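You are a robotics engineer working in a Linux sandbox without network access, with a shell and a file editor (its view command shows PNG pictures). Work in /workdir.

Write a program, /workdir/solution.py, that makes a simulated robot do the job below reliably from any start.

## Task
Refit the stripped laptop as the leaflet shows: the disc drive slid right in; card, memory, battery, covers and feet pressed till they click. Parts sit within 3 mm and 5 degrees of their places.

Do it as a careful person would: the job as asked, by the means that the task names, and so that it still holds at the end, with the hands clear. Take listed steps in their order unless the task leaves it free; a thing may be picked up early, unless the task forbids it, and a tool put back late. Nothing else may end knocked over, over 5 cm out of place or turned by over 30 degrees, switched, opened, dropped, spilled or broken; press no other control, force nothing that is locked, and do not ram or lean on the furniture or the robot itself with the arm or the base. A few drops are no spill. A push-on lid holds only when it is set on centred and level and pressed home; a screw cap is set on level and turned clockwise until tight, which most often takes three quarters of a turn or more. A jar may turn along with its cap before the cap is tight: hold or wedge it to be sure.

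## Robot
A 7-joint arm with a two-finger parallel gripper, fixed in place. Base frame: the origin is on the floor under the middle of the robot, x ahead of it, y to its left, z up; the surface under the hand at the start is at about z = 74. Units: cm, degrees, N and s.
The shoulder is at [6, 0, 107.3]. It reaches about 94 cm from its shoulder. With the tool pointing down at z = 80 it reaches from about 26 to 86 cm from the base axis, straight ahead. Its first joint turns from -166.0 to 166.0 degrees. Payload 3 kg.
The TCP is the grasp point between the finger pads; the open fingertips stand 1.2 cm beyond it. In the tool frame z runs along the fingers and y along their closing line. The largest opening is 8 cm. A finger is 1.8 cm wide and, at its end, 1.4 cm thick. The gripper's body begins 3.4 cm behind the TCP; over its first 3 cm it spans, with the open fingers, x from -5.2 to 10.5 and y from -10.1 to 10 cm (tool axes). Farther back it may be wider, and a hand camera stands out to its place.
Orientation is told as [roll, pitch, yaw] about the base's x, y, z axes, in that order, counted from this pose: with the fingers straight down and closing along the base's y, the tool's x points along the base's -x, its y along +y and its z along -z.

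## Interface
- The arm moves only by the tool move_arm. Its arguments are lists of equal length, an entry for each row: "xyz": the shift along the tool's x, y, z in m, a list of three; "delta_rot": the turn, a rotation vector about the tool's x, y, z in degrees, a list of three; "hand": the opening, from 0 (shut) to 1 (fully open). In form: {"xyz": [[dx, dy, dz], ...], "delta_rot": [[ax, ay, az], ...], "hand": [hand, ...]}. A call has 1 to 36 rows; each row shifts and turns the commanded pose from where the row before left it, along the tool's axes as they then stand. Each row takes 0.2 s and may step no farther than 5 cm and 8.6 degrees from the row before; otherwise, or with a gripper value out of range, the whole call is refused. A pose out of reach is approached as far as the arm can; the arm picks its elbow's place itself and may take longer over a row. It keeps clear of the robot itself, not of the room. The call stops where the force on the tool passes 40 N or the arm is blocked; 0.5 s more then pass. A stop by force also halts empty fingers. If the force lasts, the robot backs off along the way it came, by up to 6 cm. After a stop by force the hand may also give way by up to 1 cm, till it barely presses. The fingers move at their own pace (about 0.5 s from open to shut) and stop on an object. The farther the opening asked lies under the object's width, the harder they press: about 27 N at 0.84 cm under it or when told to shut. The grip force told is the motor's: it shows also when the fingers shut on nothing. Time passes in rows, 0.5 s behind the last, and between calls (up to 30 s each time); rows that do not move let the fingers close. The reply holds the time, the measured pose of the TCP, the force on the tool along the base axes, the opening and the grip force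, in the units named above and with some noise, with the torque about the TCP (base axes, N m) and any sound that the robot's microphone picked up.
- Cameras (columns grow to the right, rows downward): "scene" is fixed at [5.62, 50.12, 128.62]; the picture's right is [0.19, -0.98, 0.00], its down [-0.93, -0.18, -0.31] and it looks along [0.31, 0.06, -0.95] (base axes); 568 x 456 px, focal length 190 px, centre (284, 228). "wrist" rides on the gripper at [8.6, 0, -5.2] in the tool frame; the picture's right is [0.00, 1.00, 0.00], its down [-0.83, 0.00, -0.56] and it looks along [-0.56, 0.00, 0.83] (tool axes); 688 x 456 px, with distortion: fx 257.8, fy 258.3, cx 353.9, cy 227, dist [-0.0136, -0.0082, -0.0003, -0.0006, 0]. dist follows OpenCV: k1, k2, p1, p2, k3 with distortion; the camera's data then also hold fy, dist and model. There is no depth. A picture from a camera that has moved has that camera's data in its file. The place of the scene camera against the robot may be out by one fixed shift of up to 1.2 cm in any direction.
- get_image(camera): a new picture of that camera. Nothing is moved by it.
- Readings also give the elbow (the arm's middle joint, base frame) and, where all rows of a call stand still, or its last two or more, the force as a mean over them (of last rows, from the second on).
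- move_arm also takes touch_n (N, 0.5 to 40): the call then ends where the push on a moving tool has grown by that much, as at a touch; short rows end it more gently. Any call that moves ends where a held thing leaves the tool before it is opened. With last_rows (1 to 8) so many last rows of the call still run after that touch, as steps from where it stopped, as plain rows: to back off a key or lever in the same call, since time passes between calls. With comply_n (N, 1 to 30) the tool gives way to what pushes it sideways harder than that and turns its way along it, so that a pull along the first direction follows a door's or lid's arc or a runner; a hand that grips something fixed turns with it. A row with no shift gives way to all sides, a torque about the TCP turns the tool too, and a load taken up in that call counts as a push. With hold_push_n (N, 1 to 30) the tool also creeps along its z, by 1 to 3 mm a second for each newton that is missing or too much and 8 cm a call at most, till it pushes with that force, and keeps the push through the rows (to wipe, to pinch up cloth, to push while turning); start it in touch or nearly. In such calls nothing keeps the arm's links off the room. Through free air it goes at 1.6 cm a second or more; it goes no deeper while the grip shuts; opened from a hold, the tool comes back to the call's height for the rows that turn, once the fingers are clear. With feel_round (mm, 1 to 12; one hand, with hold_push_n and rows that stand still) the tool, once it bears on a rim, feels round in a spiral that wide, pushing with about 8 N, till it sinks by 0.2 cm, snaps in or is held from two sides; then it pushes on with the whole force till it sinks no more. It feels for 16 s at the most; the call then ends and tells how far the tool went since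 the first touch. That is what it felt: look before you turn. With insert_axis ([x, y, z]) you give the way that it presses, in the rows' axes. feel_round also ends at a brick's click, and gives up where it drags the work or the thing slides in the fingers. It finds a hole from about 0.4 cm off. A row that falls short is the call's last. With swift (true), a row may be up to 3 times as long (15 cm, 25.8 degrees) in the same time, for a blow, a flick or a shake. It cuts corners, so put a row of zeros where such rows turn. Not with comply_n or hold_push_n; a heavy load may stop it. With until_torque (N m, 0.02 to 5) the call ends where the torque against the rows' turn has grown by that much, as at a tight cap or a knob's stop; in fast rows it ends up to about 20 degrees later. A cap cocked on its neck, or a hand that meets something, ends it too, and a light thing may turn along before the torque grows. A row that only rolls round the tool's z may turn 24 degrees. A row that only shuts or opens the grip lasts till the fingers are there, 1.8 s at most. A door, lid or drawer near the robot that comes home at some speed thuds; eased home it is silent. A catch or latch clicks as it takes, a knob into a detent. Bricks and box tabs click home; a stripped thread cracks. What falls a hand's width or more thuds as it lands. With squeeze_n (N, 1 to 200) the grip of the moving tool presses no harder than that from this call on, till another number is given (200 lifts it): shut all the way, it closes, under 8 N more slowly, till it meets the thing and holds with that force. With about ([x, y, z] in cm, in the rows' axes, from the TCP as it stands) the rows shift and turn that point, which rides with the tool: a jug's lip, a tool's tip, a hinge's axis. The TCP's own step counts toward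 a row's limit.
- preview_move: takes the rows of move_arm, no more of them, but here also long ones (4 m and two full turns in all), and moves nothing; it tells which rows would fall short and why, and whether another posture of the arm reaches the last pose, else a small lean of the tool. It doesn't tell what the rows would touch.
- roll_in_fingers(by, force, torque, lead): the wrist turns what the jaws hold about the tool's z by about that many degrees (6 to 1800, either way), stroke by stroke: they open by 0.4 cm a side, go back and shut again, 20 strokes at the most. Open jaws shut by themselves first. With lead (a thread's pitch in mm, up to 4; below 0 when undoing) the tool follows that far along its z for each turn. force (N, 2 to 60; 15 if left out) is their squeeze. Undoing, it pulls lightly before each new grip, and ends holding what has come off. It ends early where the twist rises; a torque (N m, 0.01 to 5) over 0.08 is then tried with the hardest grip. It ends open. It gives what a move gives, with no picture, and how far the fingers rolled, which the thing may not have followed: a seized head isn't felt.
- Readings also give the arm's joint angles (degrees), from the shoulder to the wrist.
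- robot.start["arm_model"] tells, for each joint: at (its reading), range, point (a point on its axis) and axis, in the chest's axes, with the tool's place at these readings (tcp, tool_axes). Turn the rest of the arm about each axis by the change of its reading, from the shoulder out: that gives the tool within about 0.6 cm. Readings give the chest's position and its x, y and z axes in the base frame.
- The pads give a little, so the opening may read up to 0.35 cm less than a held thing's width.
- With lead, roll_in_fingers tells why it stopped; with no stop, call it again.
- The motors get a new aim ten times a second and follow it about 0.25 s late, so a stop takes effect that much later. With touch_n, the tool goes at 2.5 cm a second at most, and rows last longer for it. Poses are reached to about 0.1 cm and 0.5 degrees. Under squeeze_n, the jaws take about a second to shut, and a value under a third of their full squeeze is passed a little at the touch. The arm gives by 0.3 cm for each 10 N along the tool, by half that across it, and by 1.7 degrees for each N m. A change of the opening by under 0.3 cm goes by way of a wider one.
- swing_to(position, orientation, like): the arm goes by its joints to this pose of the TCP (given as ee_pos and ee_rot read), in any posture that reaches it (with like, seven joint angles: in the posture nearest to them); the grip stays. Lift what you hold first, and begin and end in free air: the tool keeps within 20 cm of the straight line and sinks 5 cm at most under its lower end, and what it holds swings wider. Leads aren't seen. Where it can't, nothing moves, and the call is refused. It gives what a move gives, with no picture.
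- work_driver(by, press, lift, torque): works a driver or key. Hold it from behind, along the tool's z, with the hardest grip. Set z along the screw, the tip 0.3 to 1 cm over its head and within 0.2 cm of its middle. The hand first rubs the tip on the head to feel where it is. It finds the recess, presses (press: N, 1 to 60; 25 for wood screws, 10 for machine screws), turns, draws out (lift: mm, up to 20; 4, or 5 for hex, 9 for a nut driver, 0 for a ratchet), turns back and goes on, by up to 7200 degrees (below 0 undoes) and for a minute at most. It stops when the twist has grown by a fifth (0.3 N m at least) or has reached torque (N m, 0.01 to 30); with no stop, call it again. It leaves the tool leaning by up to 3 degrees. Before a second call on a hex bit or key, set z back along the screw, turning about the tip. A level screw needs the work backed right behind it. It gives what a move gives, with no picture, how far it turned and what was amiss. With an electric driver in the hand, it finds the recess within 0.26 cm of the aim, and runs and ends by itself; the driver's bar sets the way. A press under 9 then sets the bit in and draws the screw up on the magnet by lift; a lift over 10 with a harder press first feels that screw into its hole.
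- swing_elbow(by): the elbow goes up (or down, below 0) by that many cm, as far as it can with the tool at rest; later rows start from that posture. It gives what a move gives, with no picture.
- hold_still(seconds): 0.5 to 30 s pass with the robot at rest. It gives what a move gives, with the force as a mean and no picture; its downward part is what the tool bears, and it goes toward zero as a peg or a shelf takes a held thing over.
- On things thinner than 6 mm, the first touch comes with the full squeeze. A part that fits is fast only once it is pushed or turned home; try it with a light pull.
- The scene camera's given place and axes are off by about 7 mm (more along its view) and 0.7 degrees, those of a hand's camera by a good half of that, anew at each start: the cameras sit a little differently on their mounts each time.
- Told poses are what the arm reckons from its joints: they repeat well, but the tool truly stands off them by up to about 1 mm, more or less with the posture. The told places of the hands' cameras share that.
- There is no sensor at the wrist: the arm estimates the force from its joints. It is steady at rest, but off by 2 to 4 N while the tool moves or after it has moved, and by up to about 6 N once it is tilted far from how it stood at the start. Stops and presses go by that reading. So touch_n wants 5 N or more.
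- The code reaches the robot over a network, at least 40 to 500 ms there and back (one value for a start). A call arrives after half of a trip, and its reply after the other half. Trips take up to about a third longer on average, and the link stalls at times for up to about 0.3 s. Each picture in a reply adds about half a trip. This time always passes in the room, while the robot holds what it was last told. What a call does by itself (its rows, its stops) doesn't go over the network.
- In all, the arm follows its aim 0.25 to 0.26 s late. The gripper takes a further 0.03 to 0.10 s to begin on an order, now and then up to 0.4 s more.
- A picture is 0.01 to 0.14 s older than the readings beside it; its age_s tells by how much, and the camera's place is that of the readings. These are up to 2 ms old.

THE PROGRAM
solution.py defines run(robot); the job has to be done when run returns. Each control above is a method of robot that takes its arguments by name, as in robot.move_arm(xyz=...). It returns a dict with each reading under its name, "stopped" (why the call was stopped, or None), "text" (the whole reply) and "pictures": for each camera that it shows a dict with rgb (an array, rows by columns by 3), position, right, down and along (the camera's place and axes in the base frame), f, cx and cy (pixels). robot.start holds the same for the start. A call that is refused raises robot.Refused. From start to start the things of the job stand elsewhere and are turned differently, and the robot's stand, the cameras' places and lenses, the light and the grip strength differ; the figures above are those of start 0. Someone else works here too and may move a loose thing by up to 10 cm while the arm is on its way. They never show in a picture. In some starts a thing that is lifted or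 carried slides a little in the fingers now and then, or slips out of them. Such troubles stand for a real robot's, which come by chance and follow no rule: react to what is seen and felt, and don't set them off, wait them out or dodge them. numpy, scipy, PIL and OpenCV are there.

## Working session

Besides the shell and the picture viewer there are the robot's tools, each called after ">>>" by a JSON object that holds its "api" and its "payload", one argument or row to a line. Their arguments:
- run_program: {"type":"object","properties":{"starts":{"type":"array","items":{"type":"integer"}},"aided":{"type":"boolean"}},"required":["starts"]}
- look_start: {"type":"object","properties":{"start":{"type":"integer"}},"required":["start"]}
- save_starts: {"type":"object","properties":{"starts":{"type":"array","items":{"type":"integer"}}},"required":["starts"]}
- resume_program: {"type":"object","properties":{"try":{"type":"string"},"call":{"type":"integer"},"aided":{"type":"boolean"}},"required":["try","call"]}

Start 0 reads:
time: 0.0
ee_pos: [40.97, 26.0, 100.91]
ee_rot: [0.0, -0.1, 0.1]
contact_force: [0.0, 0.0, 0.0]
torque: [0.0, 0.0, 0.0]
gripper_width: 8.0
gripper_force: 0.0
joint angles: [36.1, -14.6, 0.6, 144.5, 0.1, 50.0, 36.5]
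elbow: [5.99, 0.11, 140.01]
chest position: [-0.0, 0.0, 107.3]
chest axes: [[1.0, 0.0, 0.0], [0.0, 1.0, 0.0], [0.0, 0.0, 1.0]]
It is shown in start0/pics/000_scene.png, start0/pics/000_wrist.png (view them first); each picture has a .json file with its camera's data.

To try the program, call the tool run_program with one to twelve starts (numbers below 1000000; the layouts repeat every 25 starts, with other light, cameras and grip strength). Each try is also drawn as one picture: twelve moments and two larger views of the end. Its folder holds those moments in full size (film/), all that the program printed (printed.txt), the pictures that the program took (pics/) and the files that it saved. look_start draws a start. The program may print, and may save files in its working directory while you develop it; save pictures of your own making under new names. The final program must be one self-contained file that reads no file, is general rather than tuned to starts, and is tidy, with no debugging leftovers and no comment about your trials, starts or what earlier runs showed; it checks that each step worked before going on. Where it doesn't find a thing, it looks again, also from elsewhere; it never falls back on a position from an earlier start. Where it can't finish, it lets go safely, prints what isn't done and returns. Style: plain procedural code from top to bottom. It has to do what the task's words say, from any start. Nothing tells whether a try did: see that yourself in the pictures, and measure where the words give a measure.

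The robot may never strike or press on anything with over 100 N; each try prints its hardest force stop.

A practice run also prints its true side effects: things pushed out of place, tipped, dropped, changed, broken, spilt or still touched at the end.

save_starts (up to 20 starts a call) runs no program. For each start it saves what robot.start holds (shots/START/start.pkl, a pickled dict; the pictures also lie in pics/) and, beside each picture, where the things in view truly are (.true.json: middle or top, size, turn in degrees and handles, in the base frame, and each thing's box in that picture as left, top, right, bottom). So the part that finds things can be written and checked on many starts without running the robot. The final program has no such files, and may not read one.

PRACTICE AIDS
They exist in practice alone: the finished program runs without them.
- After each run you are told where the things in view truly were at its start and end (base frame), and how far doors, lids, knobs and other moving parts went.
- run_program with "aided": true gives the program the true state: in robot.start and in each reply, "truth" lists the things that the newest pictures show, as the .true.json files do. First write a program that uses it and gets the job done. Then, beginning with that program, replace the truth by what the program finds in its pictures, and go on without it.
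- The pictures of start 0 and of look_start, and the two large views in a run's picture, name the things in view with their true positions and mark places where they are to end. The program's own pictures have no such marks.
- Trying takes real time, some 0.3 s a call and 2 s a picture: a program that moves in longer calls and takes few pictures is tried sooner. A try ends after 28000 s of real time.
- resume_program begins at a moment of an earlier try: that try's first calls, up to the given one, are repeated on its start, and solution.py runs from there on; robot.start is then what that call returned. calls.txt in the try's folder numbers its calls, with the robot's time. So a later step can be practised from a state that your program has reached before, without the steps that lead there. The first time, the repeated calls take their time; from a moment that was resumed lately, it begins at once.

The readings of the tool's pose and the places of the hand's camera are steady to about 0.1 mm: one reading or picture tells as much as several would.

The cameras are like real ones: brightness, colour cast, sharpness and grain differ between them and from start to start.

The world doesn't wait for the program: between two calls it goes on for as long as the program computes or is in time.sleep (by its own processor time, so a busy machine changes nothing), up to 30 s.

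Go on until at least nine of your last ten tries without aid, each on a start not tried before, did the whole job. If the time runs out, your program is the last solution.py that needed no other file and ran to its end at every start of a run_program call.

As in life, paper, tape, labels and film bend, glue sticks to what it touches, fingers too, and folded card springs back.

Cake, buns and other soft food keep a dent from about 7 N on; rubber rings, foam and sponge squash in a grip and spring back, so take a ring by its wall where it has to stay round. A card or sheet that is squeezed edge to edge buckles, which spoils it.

```bash
cd /workdir; ls -laR . | head -50; cat start0/pics/*.json; nproc; free -g; python3 -c "import cv2, numpy, scipy; print(cv2.__version__, numpy.__version__, scipy.__version__)"
```

```text
.:
total 16
drwxr-xr-x  4 agent agent 4096 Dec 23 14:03 .
drwxr-xr-x 22 root  root  4096 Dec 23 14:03 ..
drwxr-xr-x  2 agent agent 4096 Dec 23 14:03 pics
drwxr-xr-x  3 agent agent 4096 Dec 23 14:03 start0

./pics:
total 8
drwxr-xr-x 2 agent agent 4096 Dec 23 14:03 .
drwxr-xr-x 4 agent agent 4096 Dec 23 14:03 ..

./start0:
total 12
drwxr-xr-x 3 agent agent 4096 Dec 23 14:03 .
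drwxr-xr-x 4 agent agent 4096 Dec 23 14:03 ..
drwxr-xr-x 2 agent agent 4096 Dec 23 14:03 pics

./start0/pics:
total 848
drwxr-xr-x 2 agent agent   4096 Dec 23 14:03 .
drwxr-xr-x 3 agent agent   4096 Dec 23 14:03 ..
-rw-r--r-- 1 agent agent    194 Jan  1  1970 000_scene.json
-rw-r--r-- 1 agent agent 442156 Jan  1  1970 000_scene.png
-rw-r--r-- 1 agent agent    273 Jan  1  1970 000_wrist.json
-rw-r--r-- 1 agent agent 407388 Jan  1  1970 000_wrist.png
{"position": [5.62, 50.12, 128.62], "right": [0.1908, -0.9816, 0.0], "down": [-0.9327, -0.1813, -0.3118], "along": [0.306, 0.0595, -0.9502], "f": 190.3, "cx": 284.0, "cy": 228.0, "age_s": 0.064}{"position": [32.41, 25.93, 106.09], "right": [-0.0027, 1.0, -0.0005], "down": [0.8257, 0.0024, 0.564], "along": [0.564, 0.0011, -0.8257], "f": 257.8, "cx": 353.9, "cy": 227.0, "fy": 258.3, "dist": [-0.0136, -0.0082, -0.0003, -0.0006, 0], "model": "radial", "age_s": 0.021}2
               total        used        free      shared  buff/cache   available
Mem:               3           0           3           0           0           3
Swap:              0           0           0
4.12.0 2.3.5 1.16.1
```

View /workdir/start0/pics/000_scene.png

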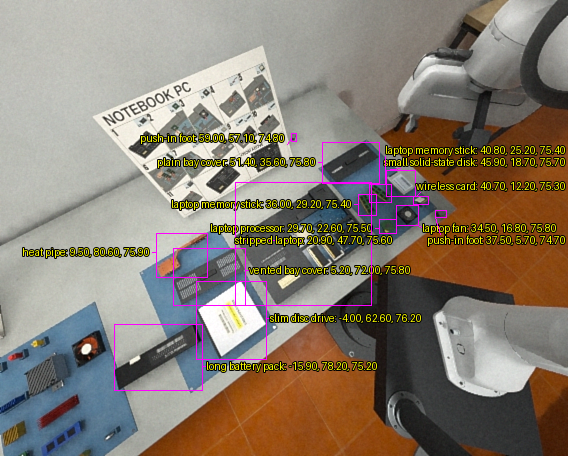

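View /workdir/start0/pics/000_wrist.png

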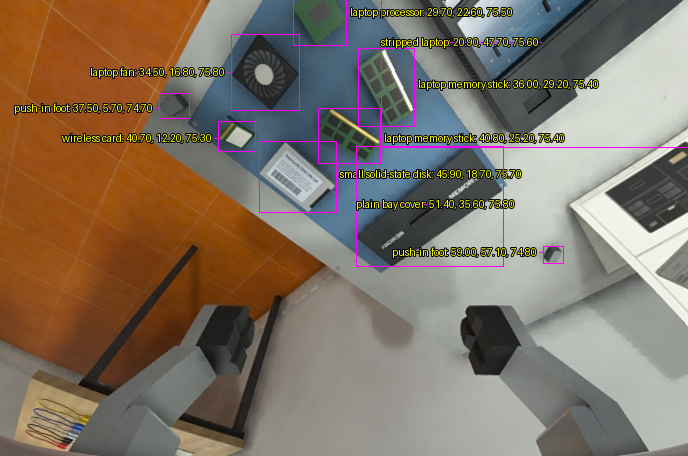

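>>> {"api": "save_starts", "payload": {
  "starts": [0,1,2,3,4,5,6,7,8,9,10,11,12,13,14,15,16,17,18,19]
}}

```text
shots/0: start.pkl, pics/000_scene.true.json, pics/000_wrist.true.json
shots/1: start.pkl, pics/000_scene.true.json, pics/000_wrist.true.json
shots/2: start.pkl, pics/000_scene.true.json, pics/000_wrist.true.json
shots/3: start.pkl, pics/000_scene.true.json, pics/000_wrist.true.json
shots/4: start.pkl, pics/000_scene.true.json, pics/000_wrist.true.json
shots/5: start.pkl, pics/000_scene.true.json, pics/000_wrist.true.json
shots/6: start.pkl, pics/000_scene.true.json, pics/000_wrist.true.json
shots/7: start.pkl, pics/000_scene.true.json, pics/000_wrist.true.json
shots/8: start.pkl, pics/000_scene.true.json, pics/000_wrist.true.json
shots/9: start.pkl, pics/000_scene.true.json, pics/000_wrist.true.json
shots/10: start.pkl, pics/000_scene.true.json, pics/000_wrist.true.json
shots/11: start.pkl, pics/000_scene.true.json, pics/000_wrist.true.json
shots/12: start.pkl, pics/000_scene.true.json, pics/000_wrist.true.json
shots/13: start.pkl, pics/000_scene.true.json, pics/000_wrist.true.json
shots/14: start.pkl, pics/000_scene.true.json, pics/000_wrist.true.json
shots/15: start.pkl, pics/000_scene.true.json, pics/000_wrist.true.json
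shots/16: start.pkl, pics/000_scene.true.json, pics/000_wrist.true.json
shots/17: start.pkl, pics/000_scene.true.json, pics/000_wrist.true.json
shots/18: start.pkl, pics/000_scene.true.json, pics/000_wrist.true.json
shots/19: start.pkl, pics/000_scene.true.json, pics/000_wrist.true.json
```

>>> {"api": "look_start", "payload": {
  "start": 1
}}

```text
time: 0.0
ee_pos: [44.59, -8.5, 101.63]
ee_rot: [0.0, 0.0, 0.0]
contact_force: [0.0, 0.0, 0.0]
torque: [0.0, 0.0, 0.0]
gripper_width: 8.0
gripper_force: 0.0
joint angles: [-11.1, -22.6, -1.3, 150.9, -0.6, 51.7, -11.9]
elbow: [1.51, 0.68, 139.6]
chest position: [0.0, -0.02, 107.31]
chest axes: [[1.0, 0.0, 0.0], [0.0, 1.0, 0.0], [0.0, 0.0, 1.0]]
pictures: runs/002_start1/pics/000_scene.png, runs/002_start1/pics/000_wrist.png
```

```bash
cd /workdir; ls -R shots/0; cat shots/0/pics/000_scene.true.json; echo; cat shots/0/pics/000_wrist.true.json; python3 -c "
import pickle
d=pickle.load(open('shots/0/start.pkl','rb'))
for k,v in d.items():
    if k!='pictures': print(k,':',v)
for c,p in d['pictures'].items():
    print(c,{k:(v if k!='rgb' else v.shape) for k,v in p.items()})
"
```

```text
shots/0:
pics
start.pkl

shots/0/pics:
000_scene.json
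000_scene.png
000_scene.true.json
000_wrist.json
000_wrist.png
000_wrist.true.json
{"time_s": 0.0, "things": [{"name": "laptop processor", "centre": [29.7, 22.6, 75.5], "size": [3.5, 3.5, 0.3], "yaw": -56.0, "tilt": 0, "foot_top_z": [75.3, 75.6], "box": [379, 219, 396, 233]}, {"name": "heat pipe", "centre": [9.5, 80.6, 75.9], "size": [16.0, 4.9, 1.2], "yaw": -45.0, "tilt": 0, "foot_top_z": [75.3, 76.5], "box": [156, 233, 207, 277]}, {"name": "laptop fan", "centre": [34.5, 16.8, 75.8], "size": [4.8, 4.8, 1.0], "yaw": -45.0, "tilt": 0, "foot_top_z": [75.3, 76.3], "box": [396, 205, 418, 225]}, {"name": "small solid-state disk", "centre": [45.9, 18.7, 75.7], "size": [7.8, 5.4, 0.8], "yaw": 45.0, "tilt": 0, "foot_top_z": [75.3, 76.1], "box": [386, 170, 415, 196]}, {"name": "slim disc drive", "centre": [-4.0, 62.6, 76.2], "size": [13.4, 13.2, 1.4], "yaw": -45.0, "tilt": 0, "foot_top_z": [75.5, 76.9], "box": [196, 281, 266, 359]}, {"name": "wireless card", "centre": [40.7, 12.2, 75.3], "size": [2.7, 3.0, 0.3], "yaw": -48.0, "tilt": 37, "foot_top_z": [74.2, 76.4], "box": [413, 196, 428, 204]}, {"name": "laptop memory stick", "centre": [36.0, 29.2, 75.4], "size": [3.0, 6.8, 0.3], "yaw": -57.0, "tilt": 0, "foot_top_z": [75.3, 75.6], "box": [358, 194, 376, 215]}, {"name": "laptop memory stick", "centre": [40.8, 25.2, 75.4], "size": [3.0, 6.8, 0.3], "yaw": -33.0, "tilt": 0, "foot_top_z": [75.3, 75.6], "box": [369, 184, 391, 202]}, {"name": "long battery pack", "centre": [-15.9, 78.2, 75.2], "size": [20.4, 4.7, 1.9], "yaw": 130.0, "tilt": 1, "foot_top_z": [74.0, 76.4], "box": [114, 324, 202, 390]}, {"name": "vented bay cover", "centre": [5.2, 72.0, 75.8], "size": [18.9, 7.3, 1.1], "yaw": -49.0, "tilt": 0, "foot_top_z": [75.3, 76.4], "box": [173, 248, 245, 305]}, {"name": "plain bay cover",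 "centre": [51.4, 35.6, 75.8], "size": [18.9, 8.1, 1.1], "yaw": -45.0, "tilt": 0, "foot_top_z": [75.3, 76.4], "box": [322, 142, 379, 183]}, {"name": "push-in foot", "centre": [59.0, 57.1, 74.8], "size": [2.4, 1.4, 1.6], "yaw": 179.0, "tilt": 0, "foot_top_z": [74.0, 75.6], "box": [291, 133, 296, 141]}, {"name": "push-in foot", "centre": [37.5, 5.7, 74.7], "size": [2.4, 1.4, 1.6], "yaw": -64.0, "tilt": 90, "foot_top_z": [74.0, 75.4], "box": [435, 210, 446, 217]}, {"name": "stripped laptop", "centre": [20.9, 47.7, 75.6], "size": [33.4, 22.8, 3.2], "yaw": -45.0, "tilt": 0, "foot_top_z": [74.0, 77.2], "box": [235, 182, 371, 305]}]}
{"time_s": 0.0, "things": [{"name": "laptop processor", "centre": [29.7, 22.6, 75.5], "size": [3.5, 3.5, 0.3], "yaw": -56.0, "tilt": 0, "foot_top_z": [75.3, 75.6], "box": [293, -22, 346, 45]}, {"name": "heat pipe", "centre": [9.5, 80.6, 75.9], "size": [16.0, 4.9, 1.2], "yaw": -45.0, "tilt": 0, "foot_top_z": [75.3, 76.5]}, {"name": "laptop fan", "centre": [34.5, 16.8, 75.8], "size": [4.8, 4.8, 1.0], "yaw": -45.0, "tilt": 0, "foot_top_z": [75.3, 76.3], "box": [231, 34, 299, 110]}, {"name": "small solid-state disk", "centre": [45.9, 18.7, 75.7], "size": [7.8, 5.4, 0.8], "yaw": 45.0, "tilt": 0, "foot_top_z": [75.3, 76.1], "box": [259, 141, 336, 212]}, {"name": "slim disc drive", "centre": [-4.0, 62.6, 76.2], "size": [13.4, 13.2, 1.4], "yaw": -45.0, "tilt": 0, "foot_top_z": [75.5, 76.9]}, {"name": "wireless card", "centre": [40.7, 12.2, 75.3], "size": [2.7, 3.0, 0.3], "yaw": -48.0, "tilt": 37, "foot_top_z": [74.2, 76.4], "box": [218, 121, 255, 151]}, {"name": "laptop memory stick", "centre": [36.0, 29.2, 75.4], "size": [3.0, 6.8, 0.3], "yaw": -57.0, "tilt": 0, "foot_top_z": [75.3, 75.6], "box": [358, 48, 414, 126]}, {"name": "laptop memory stick", "centre":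 [40.8, 25.2, 75.4], "size": [3.0, 6.8, 0.3], "yaw": -33.0, "tilt": 0, "foot_top_z": [75.3, 75.6], "box": [318, 108, 380, 163]}, {"name": "long battery pack", "centre": [-15.9, 78.2, 75.2], "size": [20.4, 4.7, 1.9], "yaw": 130.0, "tilt": 1, "foot_top_z": [74.0, 76.4]}, {"name": "vented bay cover", "centre": [5.2, 72.0, 75.8], "size": [18.9, 7.3, 1.1], "yaw": -49.0, "tilt": 0, "foot_top_z": [75.3, 76.4]}, {"name": "plain bay cover", "centre": [51.4, 35.6, 75.8], "size": [18.9, 8.1, 1.1], "yaw": -45.0, "tilt": 0, "foot_top_z": [75.3, 76.4], "box": [356, 146, 503, 266]}, {"name": "push-in foot", "centre": [59.0, 57.1, 74.8], "size": [2.4, 1.4, 1.6], "yaw": 179.0, "tilt": 0, "foot_top_z": [74.0, 75.6], "box": [543, 246, 563, 263]}, {"name": "push-in foot", "centre": [37.5, 5.7, 74.7], "size": [2.4, 1.4, 1.6], "yaw": -64.0, "tilt": 90, "foot_top_z": [74.0, 75.4], "box": [159, 93, 189, 118]}, {"name": "stripped laptop", "centre": [20.9, 47.7, 75.6], "size": [33.4, 22.8, 3.2], "yaw": -45.0, "tilt": 0, "foot_top_z": [74.0, 77.2], "box": [381, -66, 738, 147]}]}stopped : None
text : time: 0.0
ee_pos: [40.97, 26.0, 100.91]
ee_rot: [0.0, -0.1, 0.1]
contact_force: [0.0, 0.0, 0.0]
torque: [0.0, 0.0, 0.0]
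gripper_width: 8.0
gripper_force: 0.0
joint angles: [36.1, -14.6, 0.6, 144.5, 0.1, 50.0, 36.5]
elbow: [5.99, 0.11, 140.01]
chest position: [-0.0, 0.0, 107.3]
chest axes: [[1.0, 0.0, 0.0], [0.0, 1.0, 0.0], [0.0, 0.0, 1.0]]
time : 0.0
ee_pos : [40.97, 26.0, 100.91]
ee_rot : [0.0, -0.1, 0.1]
contact_force : [0.0, 0.0, 0.0]
torque : [0.0, 0.0, 0.0]
gripper_width : 8.0
gripper_force : 0.0
joint angles : [36.1, -14.6, 0.6, 144.5, 0.1, 50.0, 36.5]
elbow : [5.99, 0.11, 140.01]
chest position : [-0.0, 0.0, 107.3]
chest axes : [[1.0, 0.0, 0.0], [0.0, 1.0, 0.0], [0.0, 0.0, 1.0]]
arm_model : {'at': [36.06, -14.59, 0.59, 144.55, 0.09, 50.01, 36.46], 'range': [[-164.0, 164.0], [-99.0, 99.0], [-164.0, 164.0], [6.0, 174.0], [-164.0, 164.0], [-33.0, 179.0], [-209.0, 119.0]], 'point': [[6.0, 0.0, 0.0], [6.0, 0.0, 0.0], [-0.43, -4.68, 30.58], [5.97, 0.08, 32.66], [33.87, 20.77, 14.32], [33.87, 20.77, 14.32], [40.95, 26.01, 3.62]], 'axis': [[0.0, 0.0, 1.0], [-0.5887, 0.8084, 0.0], [-0.2036, -0.1483, 0.9678], [-0.5968, 0.8024, -0.0026], [0.616, 0.4561, -0.6423], [-0.5959, 0.803, -0.0014], [0.0012, -0.0008, -1.0]], 'slides': [False, False, False, False, False, False, False], 'tcp': [40.96, 26.0, -6.38], 'tool_axes': [[-1.0, -0.0021, -0.0012], [-0.0021, 1.0, -0.0008], [0.0012, -0.0008, -1.0]]}
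scene {'position': array([  5.62,  50.12, 128.62]), 'right': array([ 0.1908, -0.9816,  0.    ]), 'down': array([-0.9327, -0.1813, -0.3118]), 'along': array([ 0.306 ,  0.0595, -0.9502]), 'f': 190.3, 'cx': 284.0, 'cy': 228.0, 'age_s': 0.064, 'rgb': (456, 568, 3)}
wrist {'position': array([ 32.41,  25.93, 106.09]), 'right': array([-2.7e-03,  1.0e+00, -5.0e-04]), 'down': array([0.8257, 0.0024, 0.564 ]), 'along': array([ 0.564 ,  0.0011, -0.8257]), 'f': 257.8, 'cx': 353.9, 'cy': 227.0, 'fy': 258.3, 'dist': array([-0.0136, -0.0082, -0.0003, -0.0006,  0.    ]), 'model': 'radial', 'age_s': 0.021, 'rgb': (456, 688, 3)}
```

View /workdir/runs/002_start1/pics/000_scene.png

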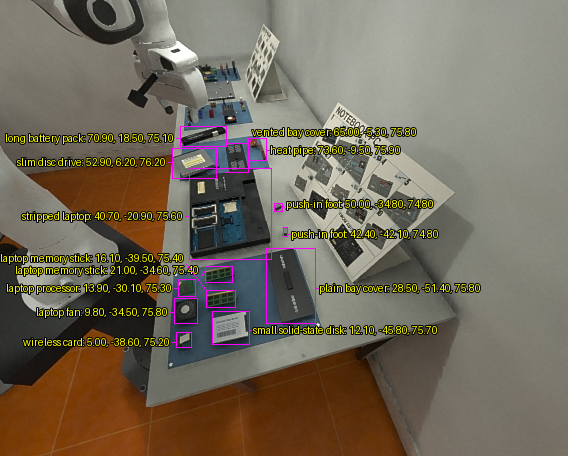

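View /workdir/runs/002_start1/pics/000_wrist.png

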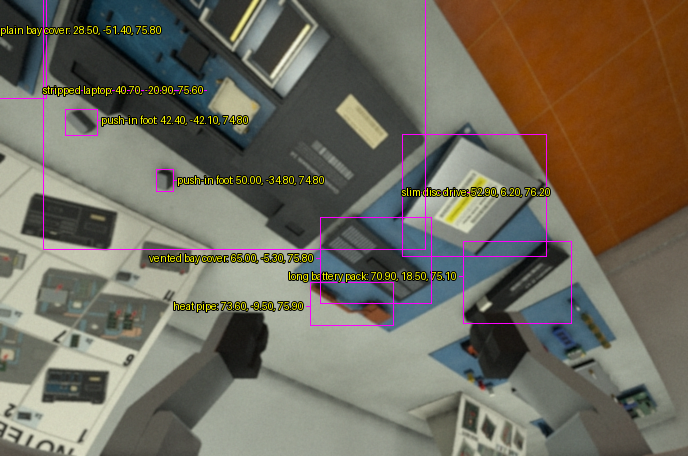

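>>> {"api": "save_starts", "payload": {
  "starts": [20,21,22,23,24]
}}

```text
shots/20: start.pkl, pics/000_scene.true.json, pics/000_wrist.true.json
shots/21: start.pkl, pics/000_scene.true.json, pics/000_wrist.true.json
shots/22: start.pkl, pics/000_scene.true.json, pics/000_wrist.true.json
shots/23: start.pkl, pics/000_scene.true.json, pics/000_wrist.true.json
shots/24: start.pkl, pics/000_scene.true.json, pics/000_wrist.true.json
```

```bash
cd /workdir; mkdir -p dev; cat > dev/tab.py <<'E'
import json,pickle,numpy as np,collections
rows=collections.defaultdict(list)
for s in range(25):
    try: T=json.load(open(f'shots/{s}/pics/000_scene.true.json'))['things']
    except: continue
    d=pickle.load(open(f'shots/{s}/start.pkl','rb'))
    L=[t for t in T if t['name']=='stripped laptop'][0]
    sc=d['pictures']['scene']
    print(s,len(T),L['centre'],L['yaw'],L['size'],L['foot_top_z'],'ee',d['ee_pos'],'cam',sc['position'],sc['f'],d['chest position'][2])
    a=np.radians(L['yaw']);R=np.array([[np.cos(a),np.sin(a)],[-np.sin(a),np.cos(a)]])
    for t in T:
        p=R@(np.array(t['centre'][:2])-L['centre'][:2])
        rows[t['name']].append((s,round(p[0],1),round(p[1],1),round(t['centre'][2]-L['foot_top_z'][0],1),int((t['yaw']-L['yaw']+180)%360-180),t['tilt'],round(np.hypot(t['centre'][0]-6,t['centre'][1])),tuple(t['size'])))
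for n,r in rows.items():
    if n=='stripped laptop':continue
    A=np.array([x[:7] for x in r],float)
    print(n,set(x[7] for x in r),'min',A.min(0)[1:],'max',A.max(0)[1:])
pickle.dump(rows,open('dev/rows.pkl','wb'))
E
python3 dev/tab.py
```

```text
0 14 [20.9, 47.7, 75.6] -45.0 [33.4, 22.8, 3.2] [74.0, 77.2] ee [40.97, 26.0, 100.91] cam [  5.62  50.12 128.62] 190.3 107.3
1 14 [40.7, -20.9, 75.6] -135.0 [33.4, 22.8, 3.2] [74.0, 77.2] ee [44.59, -8.5, 101.63] cam [  6.09 -64.33 128.96] 224.4 107.31
2 15 [43.5, 9.0, 75.6] -90.0 [33.4, 22.8, 3.2] [74.0, 77.2] ee [44.79, -18.77, 102.46] cam [  5.37 -48.71 129.03] 235.8 107.3
3 14 [35.0, 47.7, 75.6] -45.0 [33.4, 22.8, 3.2] [74.0, 77.2] ee [40.8, 23.9, 107.85] cam [  5.95  65.14 128.76] 190.3 107.3
4 14 [35.0, 40.7, 75.6] -45.0 [33.4, 22.8, 3.2] [74.0, 77.2] ee [33.03, 35.51, 108.94] cam [ 39.35  49.56 128.67] 214.5 107.3
5 14 [35.0, 33.6, 75.6] -45.0 [33.4, 22.8, 3.2] [74.0, 77.2] ee [23.65, 39.3, 102.03] cam [ 39.82 -48.42 145.28] 221.5 107.31
6 14 [35.0, 40.7, 75.6] -45.0 [33.4, 22.8, 3.2] [74.0, 77.2] ee [39.57, 28.18, 108.0] cam [ 39.97 -48.38 129.34] 217.0 107.29
7 14 [35.0, 47.7, 75.6] -45.0 [33.4, 22.8, 3.2] [74.0, 77.2] ee [46.82, 12.98, 99.8] cam [ 21.93  49.92 144.52] 215.8 107.3
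8 14 [35.0, 40.7, 75.6] -45.0 [33.4, 22.8, 3.2] [74.0, 77.2] ee [16.27, 51.38, 105.13] cam [ 39.68  64.34 128.66] 201.7 107.32
9 15 [24.4, 44.2, 75.6] -45.0 [33.4, 22.8, 3.2] [74.0, 77.2] ee [25.77, 45.84, 103.22] cam [ 39.62  64.33 128.67] 212.1 107.31Traceback (most recent call last):
  File "/workdir/dev/tab.py", line 7, in <module>
    L=[t for t in T if t['name']=='stripped laptop'][0]
      ~~~~~~~~~~~~~~~~~~~~~~~~~~~~~~~~~~~~~~~~~~~~~~^^^
IndexError: list index out of range
```

```bash
cd /workdir; cat > dev/tab.py <<'E'
import json,pickle,numpy as np,collections
rows=collections.defaultdict(list)
for s in range(25):
    T=json.load(open(f'shots/{s}/pics/000_scene.true.json'))['things']
    T2=json.load(open(f'shots/{s}/pics/000_wrist.true.json'))['things']
    for t in T2:
        if not any(u['centre']==t['centre'] for u in T): T.append(t)
    d=pickle.load(open(f'shots/{s}/start.pkl','rb'))
    L=[t for t in T if t['name']=='stripped laptop']
    sc=d['pictures']['scene']
    if not L: print(s,[t['name'] for t in T], sc['position']); continue
    L=L[0]
    if s>9 or len(T)!=14: print(s,len(T),L['centre'],L['yaw'],'ee',d['ee_pos'],'cam',sc['position'],sc['f'])
    a=np.radians(L['yaw']);R=np.array([[np.cos(a),np.sin(a)],[-np.sin(a),np.cos(a)]])
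    for t in T:
        p=R@(np.array(t['centre'][:2])-L['centre'][:2])
        rows[t['name']].append((s,round(p[0],1),round(p[1],1),round(t['centre'][2]-L['foot_top_z'][0],1),int((t['yaw']-L['yaw']+180)%360-180),t['tilt'],round(np.hypot(t['centre'][0]-6,t['centre'][1])),tuple(t['size'])))
for n,r in rows.items():
    if n=='stripped laptop':continue
    A=np.array([x[:7] for x in r],float)
    print(n,len(r),set(x[7] for x in r),'\n   min',A.min(0)[1:],'max',A.max(0)[1:])
pickle.dump(rows,open('dev/rows.pkl','wb'))
E
python3 dev/tab.py
```

```text
2 15 [43.5, 9.0, 75.6] -90.0 ee [44.79, -18.77, 102.46] cam [  5.37 -48.71 129.03] 235.8
9 15 [24.4, 44.2, 75.6] -45.0 ee [25.77, 45.84, 103.22] cam [ 39.62  64.33 128.67] 212.1
10 ['laptop processor', 'heat pipe', 'laptop fan', 'small solid-state disk', 'slim disc drive', 'wireless card', 'laptop memory stick', 'laptop memory stick', 'long battery pack', 'vented bay cover', 'plain bay cover', 'push-in foot', 'push-in foot'] [ 22.12  49.52 144.57]
11 ['laptop processor', 'heat pipe', 'laptop fan', 'small solid-state disk', 'slim disc drive', 'wireless card', 'laptop memory stick', 'laptop memory stick', 'long battery pack', 'vented bay cover', 'plain bay cover', 'push-in foot', 'push-in foot'] [ 39.79  49.26 128.66]
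12 ['laptop processor', 'heat pipe', 'laptop fan', 'small solid-state disk', 'slim disc drive', 'wireless card', 'laptop memory stick', 'laptop memory stick', 'long battery pack', 'vented bay cover', 'plain bay cover', 'push-in foot', 'push-in foot'] [ 21.85  64.64 128.55]
13 ['laptop processor', 'heat pipe', 'laptop fan', 'small solid-state disk', 'slim disc drive', 'wireless card', 'laptop memory stick', 'laptop memory stick', 'long battery pack', 'vented bay cover', 'plain bay cover', 'push-in foot', 'push-in foot'] [ 39.73  49.15 144.72]
14 ['laptop processor', 'heat pipe', 'laptop fan', 'small solid-state disk', 'slim disc drive', 'wireless card', 'laptop memory stick', 'laptop memory stick', 'long battery pack', 'vented bay cover', 'plain bay cover', 'push-in foot', 'push-in foot'] [ 40.25  63.45 129.26]
15 15 [37.1, -31.5, 75.6] -135.0 ee [42.19, -23.86, 101.57] cam [ 39.75  48.8  144.93] 269.9
16 14 [43.5, 14.0, 75.6] -90.0 ee [46.5, -13.95, 105.39] cam [ 23.08 -49.15 129.06] 212.5
17 15 [43.5, 14.0, 75.6] -90.0 ee [44.0, 20.38, 106.11] cam [  6.16 -63.74 145.47] 282.2
18 ['laptop processor', 'heat pipe', 'laptop fan', 'small solid-state disk', 'slim disc drive', 'wireless card', 'laptop memory stick', 'laptop memory stick', 'long battery pack', 'vented bay cover', 'plain bay cover', 'push-in foot', 'push-in foot'] [  4.91  64.92 128.52]
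19 ['laptop processor', 'heat pipe', 'laptop fan', 'small solid-state disk', 'slim disc drive', 'wireless card', 'laptop memory stick', 'laptop memory stick', 'long battery pack', 'vented bay cover', 'plain bay cover', 'push-in foot', 'push-in foot'] [ 39.68 -48.35 145.43]
20 14 [42.1, 47.7, 75.6] -45.0 ee [22.05, 34.88, 99.31] cam [ 39.66  49.58 144.59] 221.8
21 14 [43.5, 9.0, 75.6] -90.0 ee [46.45, -13.27, 106.95] cam [ 23.11  64.25 129.02] 205.0
22 14 [35.0, 47.7, 75.6] -45.0 ee [23.46, 38.3, 101.04] cam [ 39.94  49.81 128.52] 210.1
23 ['laptop processor', 'heat pipe', 'laptop fan', 'small solid-state disk', 'slim disc drive', 'wireless card', 'laptop memory stick', 'laptop memory stick', 'long battery pack', 'vented bay cover', 'plain bay cover', 'push-in foot', 'push-in foot'] [ 39.61  63.98 144.83]
24 14 [31.5, 51.3, 75.6] -45.0 ee [22.92, 32.2, 104.78] cam [ 39.26  64.14 128.86] 208.6
laptop processor 17 {(3.5, 3.5, 0.3)} 
   min [ 23.3 -12.4   0.5 -11.    0.   29. ] max [25.5 -7.6  1.5  6.  32.  50. ]
heat pipe 17 {(16.0, 4.9, 1.2)} 
   min [-31.3  15.2   1.9   0.    0.   66. ] max [-31.3  15.3   1.9   0.    0.   85. ]
laptop fan 17 {(4.8, 4.8, 1.0)} 
   min [ 31.  -12.2   1.8   0.    0.   31. ] max [ 32.  -11.6   1.8   5.    0.   52. ]
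small solid-state disk 17 {(7.8, 5.4, 0.8)} 
   min [37.6 -3.5  1.7 86.   0.  42. ] max [38.3 -2.6  1.7 93.   0.  64. ]
slim disc drive 17 {(13.4, 13.2, 1.4)} 
   min [ -30.2  -11.6    2.2 -180.     0.    46. ] max [-24.7  -7.    2.2 178.    0.   63. ]
wireless card 17 {(2.7, 3.0, 0.3)} 
   min [ 37.7 -12.7   1.1 -10.    0.   34. ] max [ 39.6 -10.5   1.5  14.   37.   57. ]
laptop memory stick 34 {(3.0, 6.8, 0.3)} 
   min [ 23.5  -5.2   1.  -25.    0.   37. ] max [30.9  2.8  1.4 15.  16.  66. ]
long battery pack 17 {(20.4, 4.7, 1.9)} 
   min [ -52.1   -8.1    0.9 -132.     0.    65. ] max [-41.2   1.2   1.3 175.    5.   81. ]
vented bay cover 17 {(18.9, 7.3, 1.1)} 
   min [-28.6   5.3   1.8  -4.    0.   57. ] max [-28.1   7.4   1.8   3.    0.   76. ]
plain bay cover 17 {(18.9, 8.1, 1.1)} 
   min [29.8 12.   1.8 -3.   0.  53. ] max [30.6 13.2  1.8  3.   0.  76. ]
push-in foot 34 {(2.4, 1.4, 1.6)} 
   min [  -6.3  -18.     0.7 -179.     0.    23. ] max [ 46.1  33.6   1.1 177.   90.   81. ]
leaflet 4 {(42.0, 19.3, 26.5)} 
   min [ 0.6 33.  13.3  2.   0.  71. ] max [ 8.9 36.6 13.3  4.   0.  80. ]
```

```bash
cd /workdir; cat > dev/sheet.py <<'E'
import pickle,numpy as np,cv2,sys
def sheet(ims,cols,name,scale=1):
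    while len(ims)%cols: ims.append(np.zeros_like(ims[0]))
    S=np.vstack([np.hstack(ims[i:i+cols]) for i in range(0,len(ims),cols)])
    if scale!=1:S=cv2.resize(S,None,fx=scale,fy=scale,interpolation=cv2.INTER_AREA if scale<1 else cv2.INTER_CUBIC)
    cv2.imwrite(name,S[:,:,::-1])
if __name__=='__main__':
    ims=[]
    for s in [2,10,11,12,15,18]:
        d=pickle.load(open(f'shots/{s}/start.pkl','rb'))
        im=d['pictures']['scene']['rgb'].copy()
        cv2.putText(im,str(s),(5,25),0,1,(255,0,0),2)
        ims.append(im)
    sheet(ims,3,'dev/a.png')
E
python3 dev/sheet.py; cat shots/10/pics/000_scene.true.json | cut -c1-2500
```

```text
{"time_s": 0.0, "things": [{"name": "laptop processor", "centre": [40.4, 18.5, 75.5], "size": [3.5, 3.5, 0.3], "yaw": -53.0, "tilt": 0, "foot_top_z": [75.3, 75.6], "box": [251, 181, 262, 192]}, {"name": "heat pipe", "centre": [20.1, 77.1, 75.9], "size": [16.0, 4.9, 1.2], "yaw": -45.0, "tilt": 0, "foot_top_z": [75.3, 76.5], "box": [251, 345, 290, 394]}, {"name": "laptop fan", "centre": [45.1, 13.3, 75.8], "size": [4.8, 4.8, 1.0], "yaw": -45.0, "tilt": 0, "foot_top_z": [75.3, 76.3], "box": [240, 165, 256, 180]}, {"name": "small solid-state disk", "centre": [56.5, 15.2, 75.7], "size": [7.8, 5.4, 0.8], "yaw": 45.0, "tilt": 0, "foot_top_z": [75.3, 76.1], "box": [208, 161, 232, 181]}, {"name": "slim disc drive", "centre": [3.0, 57.9, 76.2], "size": [13.4, 13.2, 1.4], "yaw": -137.0, "tilt": 0, "foot_top_z": [75.5, 76.9], "box": [307, 287, 363, 346]}, {"name": "wireless card", "centre": [51.9, 10.2, 74.5], "size": [2.7, 3.0, 0.3], "yaw": -30.0, "tilt": 0, "foot_top_z": [74.3, 74.6], "box": [230, 160, 240, 168]}, {"name": "laptop memory stick", "centre": [47.4, 26.8, 75.4], "size": [3.0, 6.8, 0.3], "yaw": -46.0, "tilt": 0, "foot_top_z":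 [75.3, 75.6], "box": [224, 195, 243, 210]}, {"name": "laptop memory stick", "centre": [51.1, 20.6, 75.4], "size": [3.0, 6.8, 0.3], "yaw": -45.0, "tilt": 0, "foot_top_z": [75.3, 75.6], "box": [220, 179, 238, 193]}, {"name": "long battery pack", "centre": [-7.3, 74.8, 75.1], "size": [20.4, 4.7, 1.9], "yaw": -160.0, "tilt": 2, "foot_top_z": [74.0, 76.3], "box": [324, 366, 392, 395]}, {"name": "vented bay cover", "centre": [15.8, 68.9, 75.8], "size": [18.9, 7.3, 1.1], "yaw": -48.0, "tilt": 0, "foot_top_z": [75.3, 76.4], "box": [266, 308, 314, 377]}, {"name": "plain bay cover", "centre": [62.0, 32.0, 75.8], "size": [18.9, 8.1, 1.1], "yaw": -45.0, "tilt": 0, "foot_top_z": [75.3, 76.4], "box": [173, 183, 214, 232]}, {"name": "push-in foot", "centre": [50.0, 52.7, 74.8], "size": [2.4, 1.4, 1.6], "yaw": -64.0, "tilt": 0, "foot_top_z": [74.0, 75.6], "box": [203, 264, 209, 271]}, {"name": "push-in foot", "centre": [55.6, 46.4, 74.8], "size": [2.4, 1.4, 1.6], "yaw": -53.0, "tilt": 0, "foot_top_z": [74.0, 75.6], "box": [194, 243, 200, 251]}]}
```

View /workdir/dev/a.png

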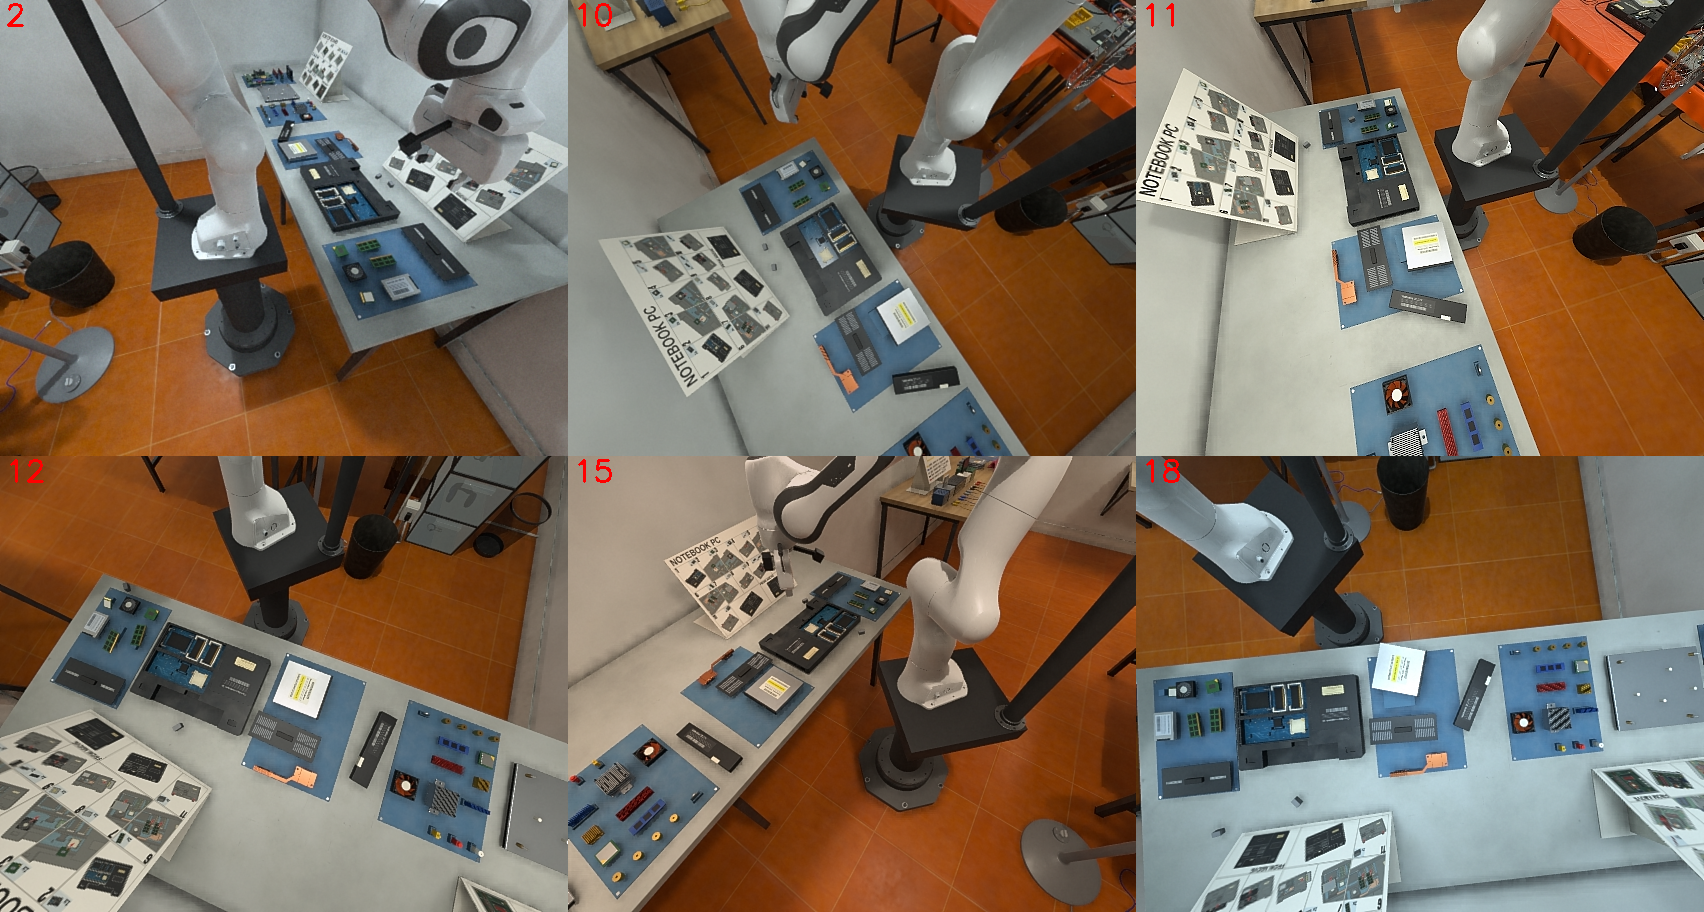

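```bash
cd /workdir; cat > dev/lib0.py <<'E'
import numpy as np, cv2, pickle, os, time
from scipy.spatial.transform import Rotation as Rot
R0=np.diag([-1.,1.,-1.])
def rot_of(rep): return Rot.from_euler('xyz',rep['ee_rot'],degrees=True).as_matrix()@R0
def Rz(a): return Rot.from_euler('z',a,degrees=True).as_matrix()
def Ry(a): return Rot.from_euler('y',a,degrees=True).as_matrix()
def Rx(a): return Rot.from_euler('x',a,degrees=True).as_matrix()
def down(yaw,pitch=0,roll=0): return Rz(yaw)@Ry(pitch)@Rx(roll)@R0
S={}
def init(robot):
    S['robot']=robot; S['rep']=robot.start; S['p']=np.array(robot.start['ee_pos']); S['R']=rot_of(robot.start); S['hand']=robot.start['gripper_width']/8; S['n']=0; S['log']=[]
def sync():
    S['p']=np.array(S['rep']['ee_pos']); S['R']=rot_of(S['rep'])
def rows_to(p0,Ra,p,R,step,turn=8):
    rv=Rot.from_matrix(Ra.T@R).as_rotvec()
    n=int(max(1,np.ceil(np.linalg.norm(p-p0)/step),np.ceil(np.degrees(np.linalg.norm(rv))/turn)))
    out=[];Rc=Ra
    for i in range(n):
        out.append(((Rc.T@(p-p0)/n/100).tolist(),np.degrees(rv/n).tolist()))
        Rc=Rc@Rot.from_rotvec(rv/n).as_matrix()
    return out
def go(p=None,R=None,hand=None,step=4,still=0,tag=None,**kw):
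    p=S['p'] if p is None else np.array(p,float); R=S['R'] if R is None else R
    if hand is not None: S['hand']=hand
    rows=rows_to(S['p'],S['R'],p,R,step)+[([0,0,0],[0,0,0])]*still
    for i in range(0,len(rows),36):
        c=rows[i:i+36]
        rep=S['robot'].move_arm(xyz=[r[0] for r in c],delta_rot=[r[1] for r in c],hand=[float(min(1,S['hand']))]*len(c),**kw)
        S['rep']=rep
        if rep['stopped']: break
    S['p']=p;S['R']=R
    e=np.array(rep['ee_pos'])-p; er=np.degrees(Rot.from_matrix(rot_of(rep)@R.T).as_rotvec())
    if tag or rep['stopped']: print(tag,'pos',rep['ee_pos'],'err',e.round(2),er.round(1),'F',rep['contact_force'],'w',rep['gripper_width'],rep['gripper_force'],rep['stopped'],list(rep.get('pictures',{})))
    if rep['stopped']: sync()
    return rep
def snap(name,cam='wrist'):
    r=S['robot'].get_image(camera=cam)
    d=dict(r['pictures'][cam]); d['rep']={k:v for k,v in r.items() if k!='pictures'}; d['last']={k:v for k,v in S['rep'].items() if k!='pictures'}
    pickle.dump(d,open(f'v_{name}.pkl','wb'))
    return d
CAM=np.array([8.6,0,-5.2]); ALONG=np.array([-0.564,0,0.8257])
def view(target,dist,yaw,pitch,roll=0):
    R=down(yaw,pitch,roll)
    return np.array(target)-R@(CAM+ALONG*dist),R
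E
cat > dev/e1.py <<'E'
def run(robot):
    init(robot); print(os.getcwd(), os.listdir('.'), os.path.exists('/workdir/dev'))
    T={t['name']:t for t in robot.start['truth']}
    L=np.array(T['stripped laptop']['centre']); lf=np.array(T['leaflet']['centre']); print(T['leaflet'])
    a=T['leaflet']['yaw']
    def sheet(u,v): return np.array([lf[0],lf[1],74])+Rz(a)@np.array([u,-9.6+v*0.452,v*0.892])
    p,R=view(sheet(0,17),25,a+90,-29); rep=go(p,R,tag='leaf'); print(rep['text']); print(list(rep)); r=snap('leaf'); print(r['rep']['text'], list(r['rep']))
    for i,(u,v) in enumerate([(-11,22),(11,22),(11,12),(-11,12)]):
        p,R=view(sheet(u,v),14,a+90,-29); go(p,R,tag='leaf'); snap(f'leaf{i}')
    p,R=view(L+[0,0,1],24,0,34); go(p,R,tag='top'); print(S['rep']['joint angles']); snap('top')
    for i,(dx,dy) in enumerate([(0,-8),(5,-8),(-5,-8),(5,8)]):
        p,R=view(L+[dx,dy,1],14,0,20); go(p,R,tag='top'); print(S['rep']['joint angles']);snap(f'top{i}')
E
cat dev/lib0.py dev/e1.py > solution.py
```

```text
(no output)
```

>>> {"api": "run_program", "payload": {
  "starts": [2],
  "aided": true
}}

```text
start 2: the program ran to its end; ended at 19 s after 20 calls; force stops 0; side effects: none; picture: runs/004_start2/film.png
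truly, at the start (base frame, cm): laptop processor middle [31.2, -14.9, 75.5], turned -88.0 degrees; heat pipe middle [58.8, 40.3, 75.9], turned -90.0 degrees; laptop fan middle [31.6, -22.3, 75.8], turned -89.0 degrees; small solid-state disk middle [40.7, -29.2, 75.7], turned 0.0 degrees; slim disc drive middle [35.3, 39.2, 76.2], turned 4.0 degrees; wireless card middle [31.7, -29.4, 75.5], turned -100.0 degrees; laptop memory stick middle [39.7, -15.2, 75.4], turned -89.0 degrees; laptop memory stick middle [40.8, -21.1, 75.4], turned -92.0 degrees; long battery pack middle [36.1, 58.0, 75.3], turned 63.0 degrees; vented bay cover middle [50.0, 37.1, 75.8], turned -87.0 degrees; plain bay cover middle [56.5, -21.2, 75.8], turned -90.0 degrees; push-in foot middle [62.2, 8.5, 74.8], turned 87.0 degrees; push-in foot middle [60.4, 14.2, 74.8], turned 19.0 degrees; stripped laptop middle [43.5, 9.0, 75.6], turned -90.0 degrees; leaflet middle [76.5, 0.1, 87.3], turned -88.0 degrees
truly, at the end (base frame, cm): laptop processor middle [31.2, -14.9, 75.5], turned -88.0 degrees; heat pipe middle [58.8, 40.3, 75.9], turned -90.0 degrees; laptop fan middle [31.6, -22.3, 75.8], turned -89.0 degrees; small solid-state disk middle [40.7, -29.2, 75.7], turned 0.0 degrees; slim disc drive middle [35.3, 39.2, 76.2], turned 4.0 degrees; wireless card middle [31.7, -29.4, 75.5], turned -100.0 degrees; laptop memory stick middle [39.7, -15.2, 75.4], turned -89.0 degrees; laptop memory stick middle [40.8, -21.1, 75.4], turned -92.0 degrees; long battery pack middle [36.1, 58.0, 75.3], turned 63.0 degrees; vented bay cover middle [50.0, 37.1, 75.8], turned -87.0 degrees; plain bay cover middle [56.5, -21.2, 75.8], turned -90.0 degrees; push-in foot middle [62.2, 8.5, 74.8],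 turned 87.0 degrees; push-in foot middle [60.4, 14.2, 74.8], turned 19.0 degrees; stripped laptop middle [43.5, 9.0, 75.6], turned -90.0 degrees; leaflet middle [76.5, 0.1, 87.3], turned -88.0 degrees
/workdir/runs/004_start2 ['.link', 'solution.py', 'printed.txt', 'pics'] True
{'name': 'leaflet', 'centre': [76.5, 0.1, 87.3], 'size': [42.0, 19.3, 26.5], 'yaw': -88.0, 'tilt': 0, 'foot_top_z': [74.0, 100.5]}
leaf pos [62.23, -0.45, 99.98] err [-0.07 -0.05 -0.02] [-0.4  0.3 -0.1] F [-0.5, 0.8, -0.4] w 8.01 0.1 None []
time: 2.0
ee_pos: [62.23, -0.45, 99.98]
ee_rot: [-0.4, -28.7, 2.1]
contact_force: [-0.5, 0.8, -0.4]
torque: [-0.14, -0.06, -0.09]
gripper_width: 8.01
gripper_force: 0.1
joint angles: [26.7, 0.0, -26.7, 141.6, 4.2, 9.7, -6.1]
elbow: [14.29, -0.02, 138.91]
joints allow a turn about the tool's z of: [120.0, -200.0]
chest position: [0.02, -0.01, 107.3]
chest axes: [[1.0, 0.0, 0.0], [0.0, 1.0, 0.0], [0.0, 0.0, 1.0]]
['stopped', 'text', 'time', 'ee_pos', 'ee_rot', 'contact_force', 'torque', 'gripper_width', 'gripper_force', 'joint angles', 'elbow', "joints allow a turn about the tool's z of", 'chest position', 'chest axes', 'truth', 'pictures']
taken ['stopped', 'text', 'taken', 'truth']
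leaf pos [74.02, 11.03, 99.5] err [ 0.03  0.01 -0.03] [-0.2  0.1 -0.1] F [-0.6, 0.9, -0.4] w 8.01 0.1 None []
leaf pos [74.73, -11.0, 99.52] err [-0.03 -0.03 -0.01] [-0.1 -0.   0.1] F [-1.6, 1.6, 0.3] w 8.01 0.1 None []
leaf pos [70.23, -11.2, 90.69] err [-0.01 -0.07  0.08] [-0.3 -0.2 -0. ] F [-0.4, 1.0, -0.9] w 8.01 0.1 None []
leaf pos [69.49, 10.77, 90.59] err [ 0.01 -0.09 -0.02] [-0.3 -0.  -0.1] F [-0.7, 0.3, 0.6] w 8.01 0.0 None []
top pos [47.54, 8.95, 91.45] err [-0.04 -0.05 -0.03] [ 0.  -0.3  0.2] F [2.1, -2.6, 0.7] w 8.01 0.1 None []
[44.2, 14.5, -35.2, 125.8, 12.6, 76.6, 0.5]
top pos [46.34, 0.92, 82.27] err [ 0.   -0.08 -0.07] [-0.   0.   0.1] F [1.3, -2.6, 1.2] w 8.01 0.0 None []
[40.9, 17.6, -37.8, 140.9, 16.0, 46.5, -10.8]
top pos [51.35, 0.97, 82.31] err [ 0.01 -0.03 -0.03] [-0.   0.1  0.1] F [1.9, -1.1, 0.2] w 8.01 0.0 None []
[38.7, 24.5, -36.6, 130.8, 19.3, 51.5, -13.1]
top pos [41.35, 0.96, 82.27] err [ 0.01 -0.04 -0.07] [ 0.  -0.1  0.1] F [2.0, -1.6, 1.5] w 8.01 0.0 None []
[43.9, 10.5, -40.4, 150.6, 11.5, 42.0, -7.2]
top pos [51.34, 17.01, 82.28] err [ 0.    0.01 -0.06] [-0.1 -0.   0.1] F [1.3, -1.1, 0.6] w 8.01 0.1 None []
[47.8, 26.2, -28.9, 125.0, 23.5, 53.7, 1.6]
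```

```bash
cd /workdir; ls runs/004_start2 runs/004_start2/pics; cat runs/004_start2/calls.txt | head -8 | cut -c1-200; cat > dev/sh.py <<'E'
import pickle,sys,cv2,numpy as np
from sheet import sheet
d,cols,scale,flip=sys.argv[1],int(sys.argv[2]),float(sys.argv[3]),int(sys.argv[4])
ims=[]
for n in sys.argv[5:]:
    im=pickle.load(open(f'{d}/v_{n}.pkl','rb'))['rgb']
    im=(im[::-1,::-1] if flip else im).copy()
    cv2.putText(im,n,(3,14),0,0.5,(255,0,0),1)
    ims.append(im)
sheet(ims,cols,'/workdir/dev/a.png',scale)
E
python3 dev/sh.py runs/004_start2 2 1.4 1 leaf0 leaf1 leaf3 leaf2
```

```text
runs/004_start2:
calls.txt
film
film.png
pics
printed.txt
solution.py
v_leaf.pkl
v_leaf0.pkl
v_leaf1.pkl
v_leaf2.pkl
v_leaf3.pkl
v_top.pkl
v_top0.pkl
v_top1.pkl
v_top2.pkl
v_top3.pkl

runs/004_start2/pics:
000_scene.json
000_scene.png
000_wrist.json
000_wrist.png
002_wrist.json
002_wrist.png
004_wrist.json
004_wrist.png
007_wrist.json
007_wrist.png
009_wrist.json
009_wrist.png
011_wrist.json
011_wrist.png
014_wrist.json
014_wrist.png
016_wrist.json
016_wrist.png
018_wrist.json
018_wrist.png
020_wrist.json
020_wrist.png
023_wrist.json
023_wrist.png
1 2.0 s move_arm
2 2.2 s get_image
3 3.9 s move_arm
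4 4.0 s get_image
5 6.0 s move_arm
6 6.1 s get_image
7 7.4 s move_arm
8 7.5 s get_image
```

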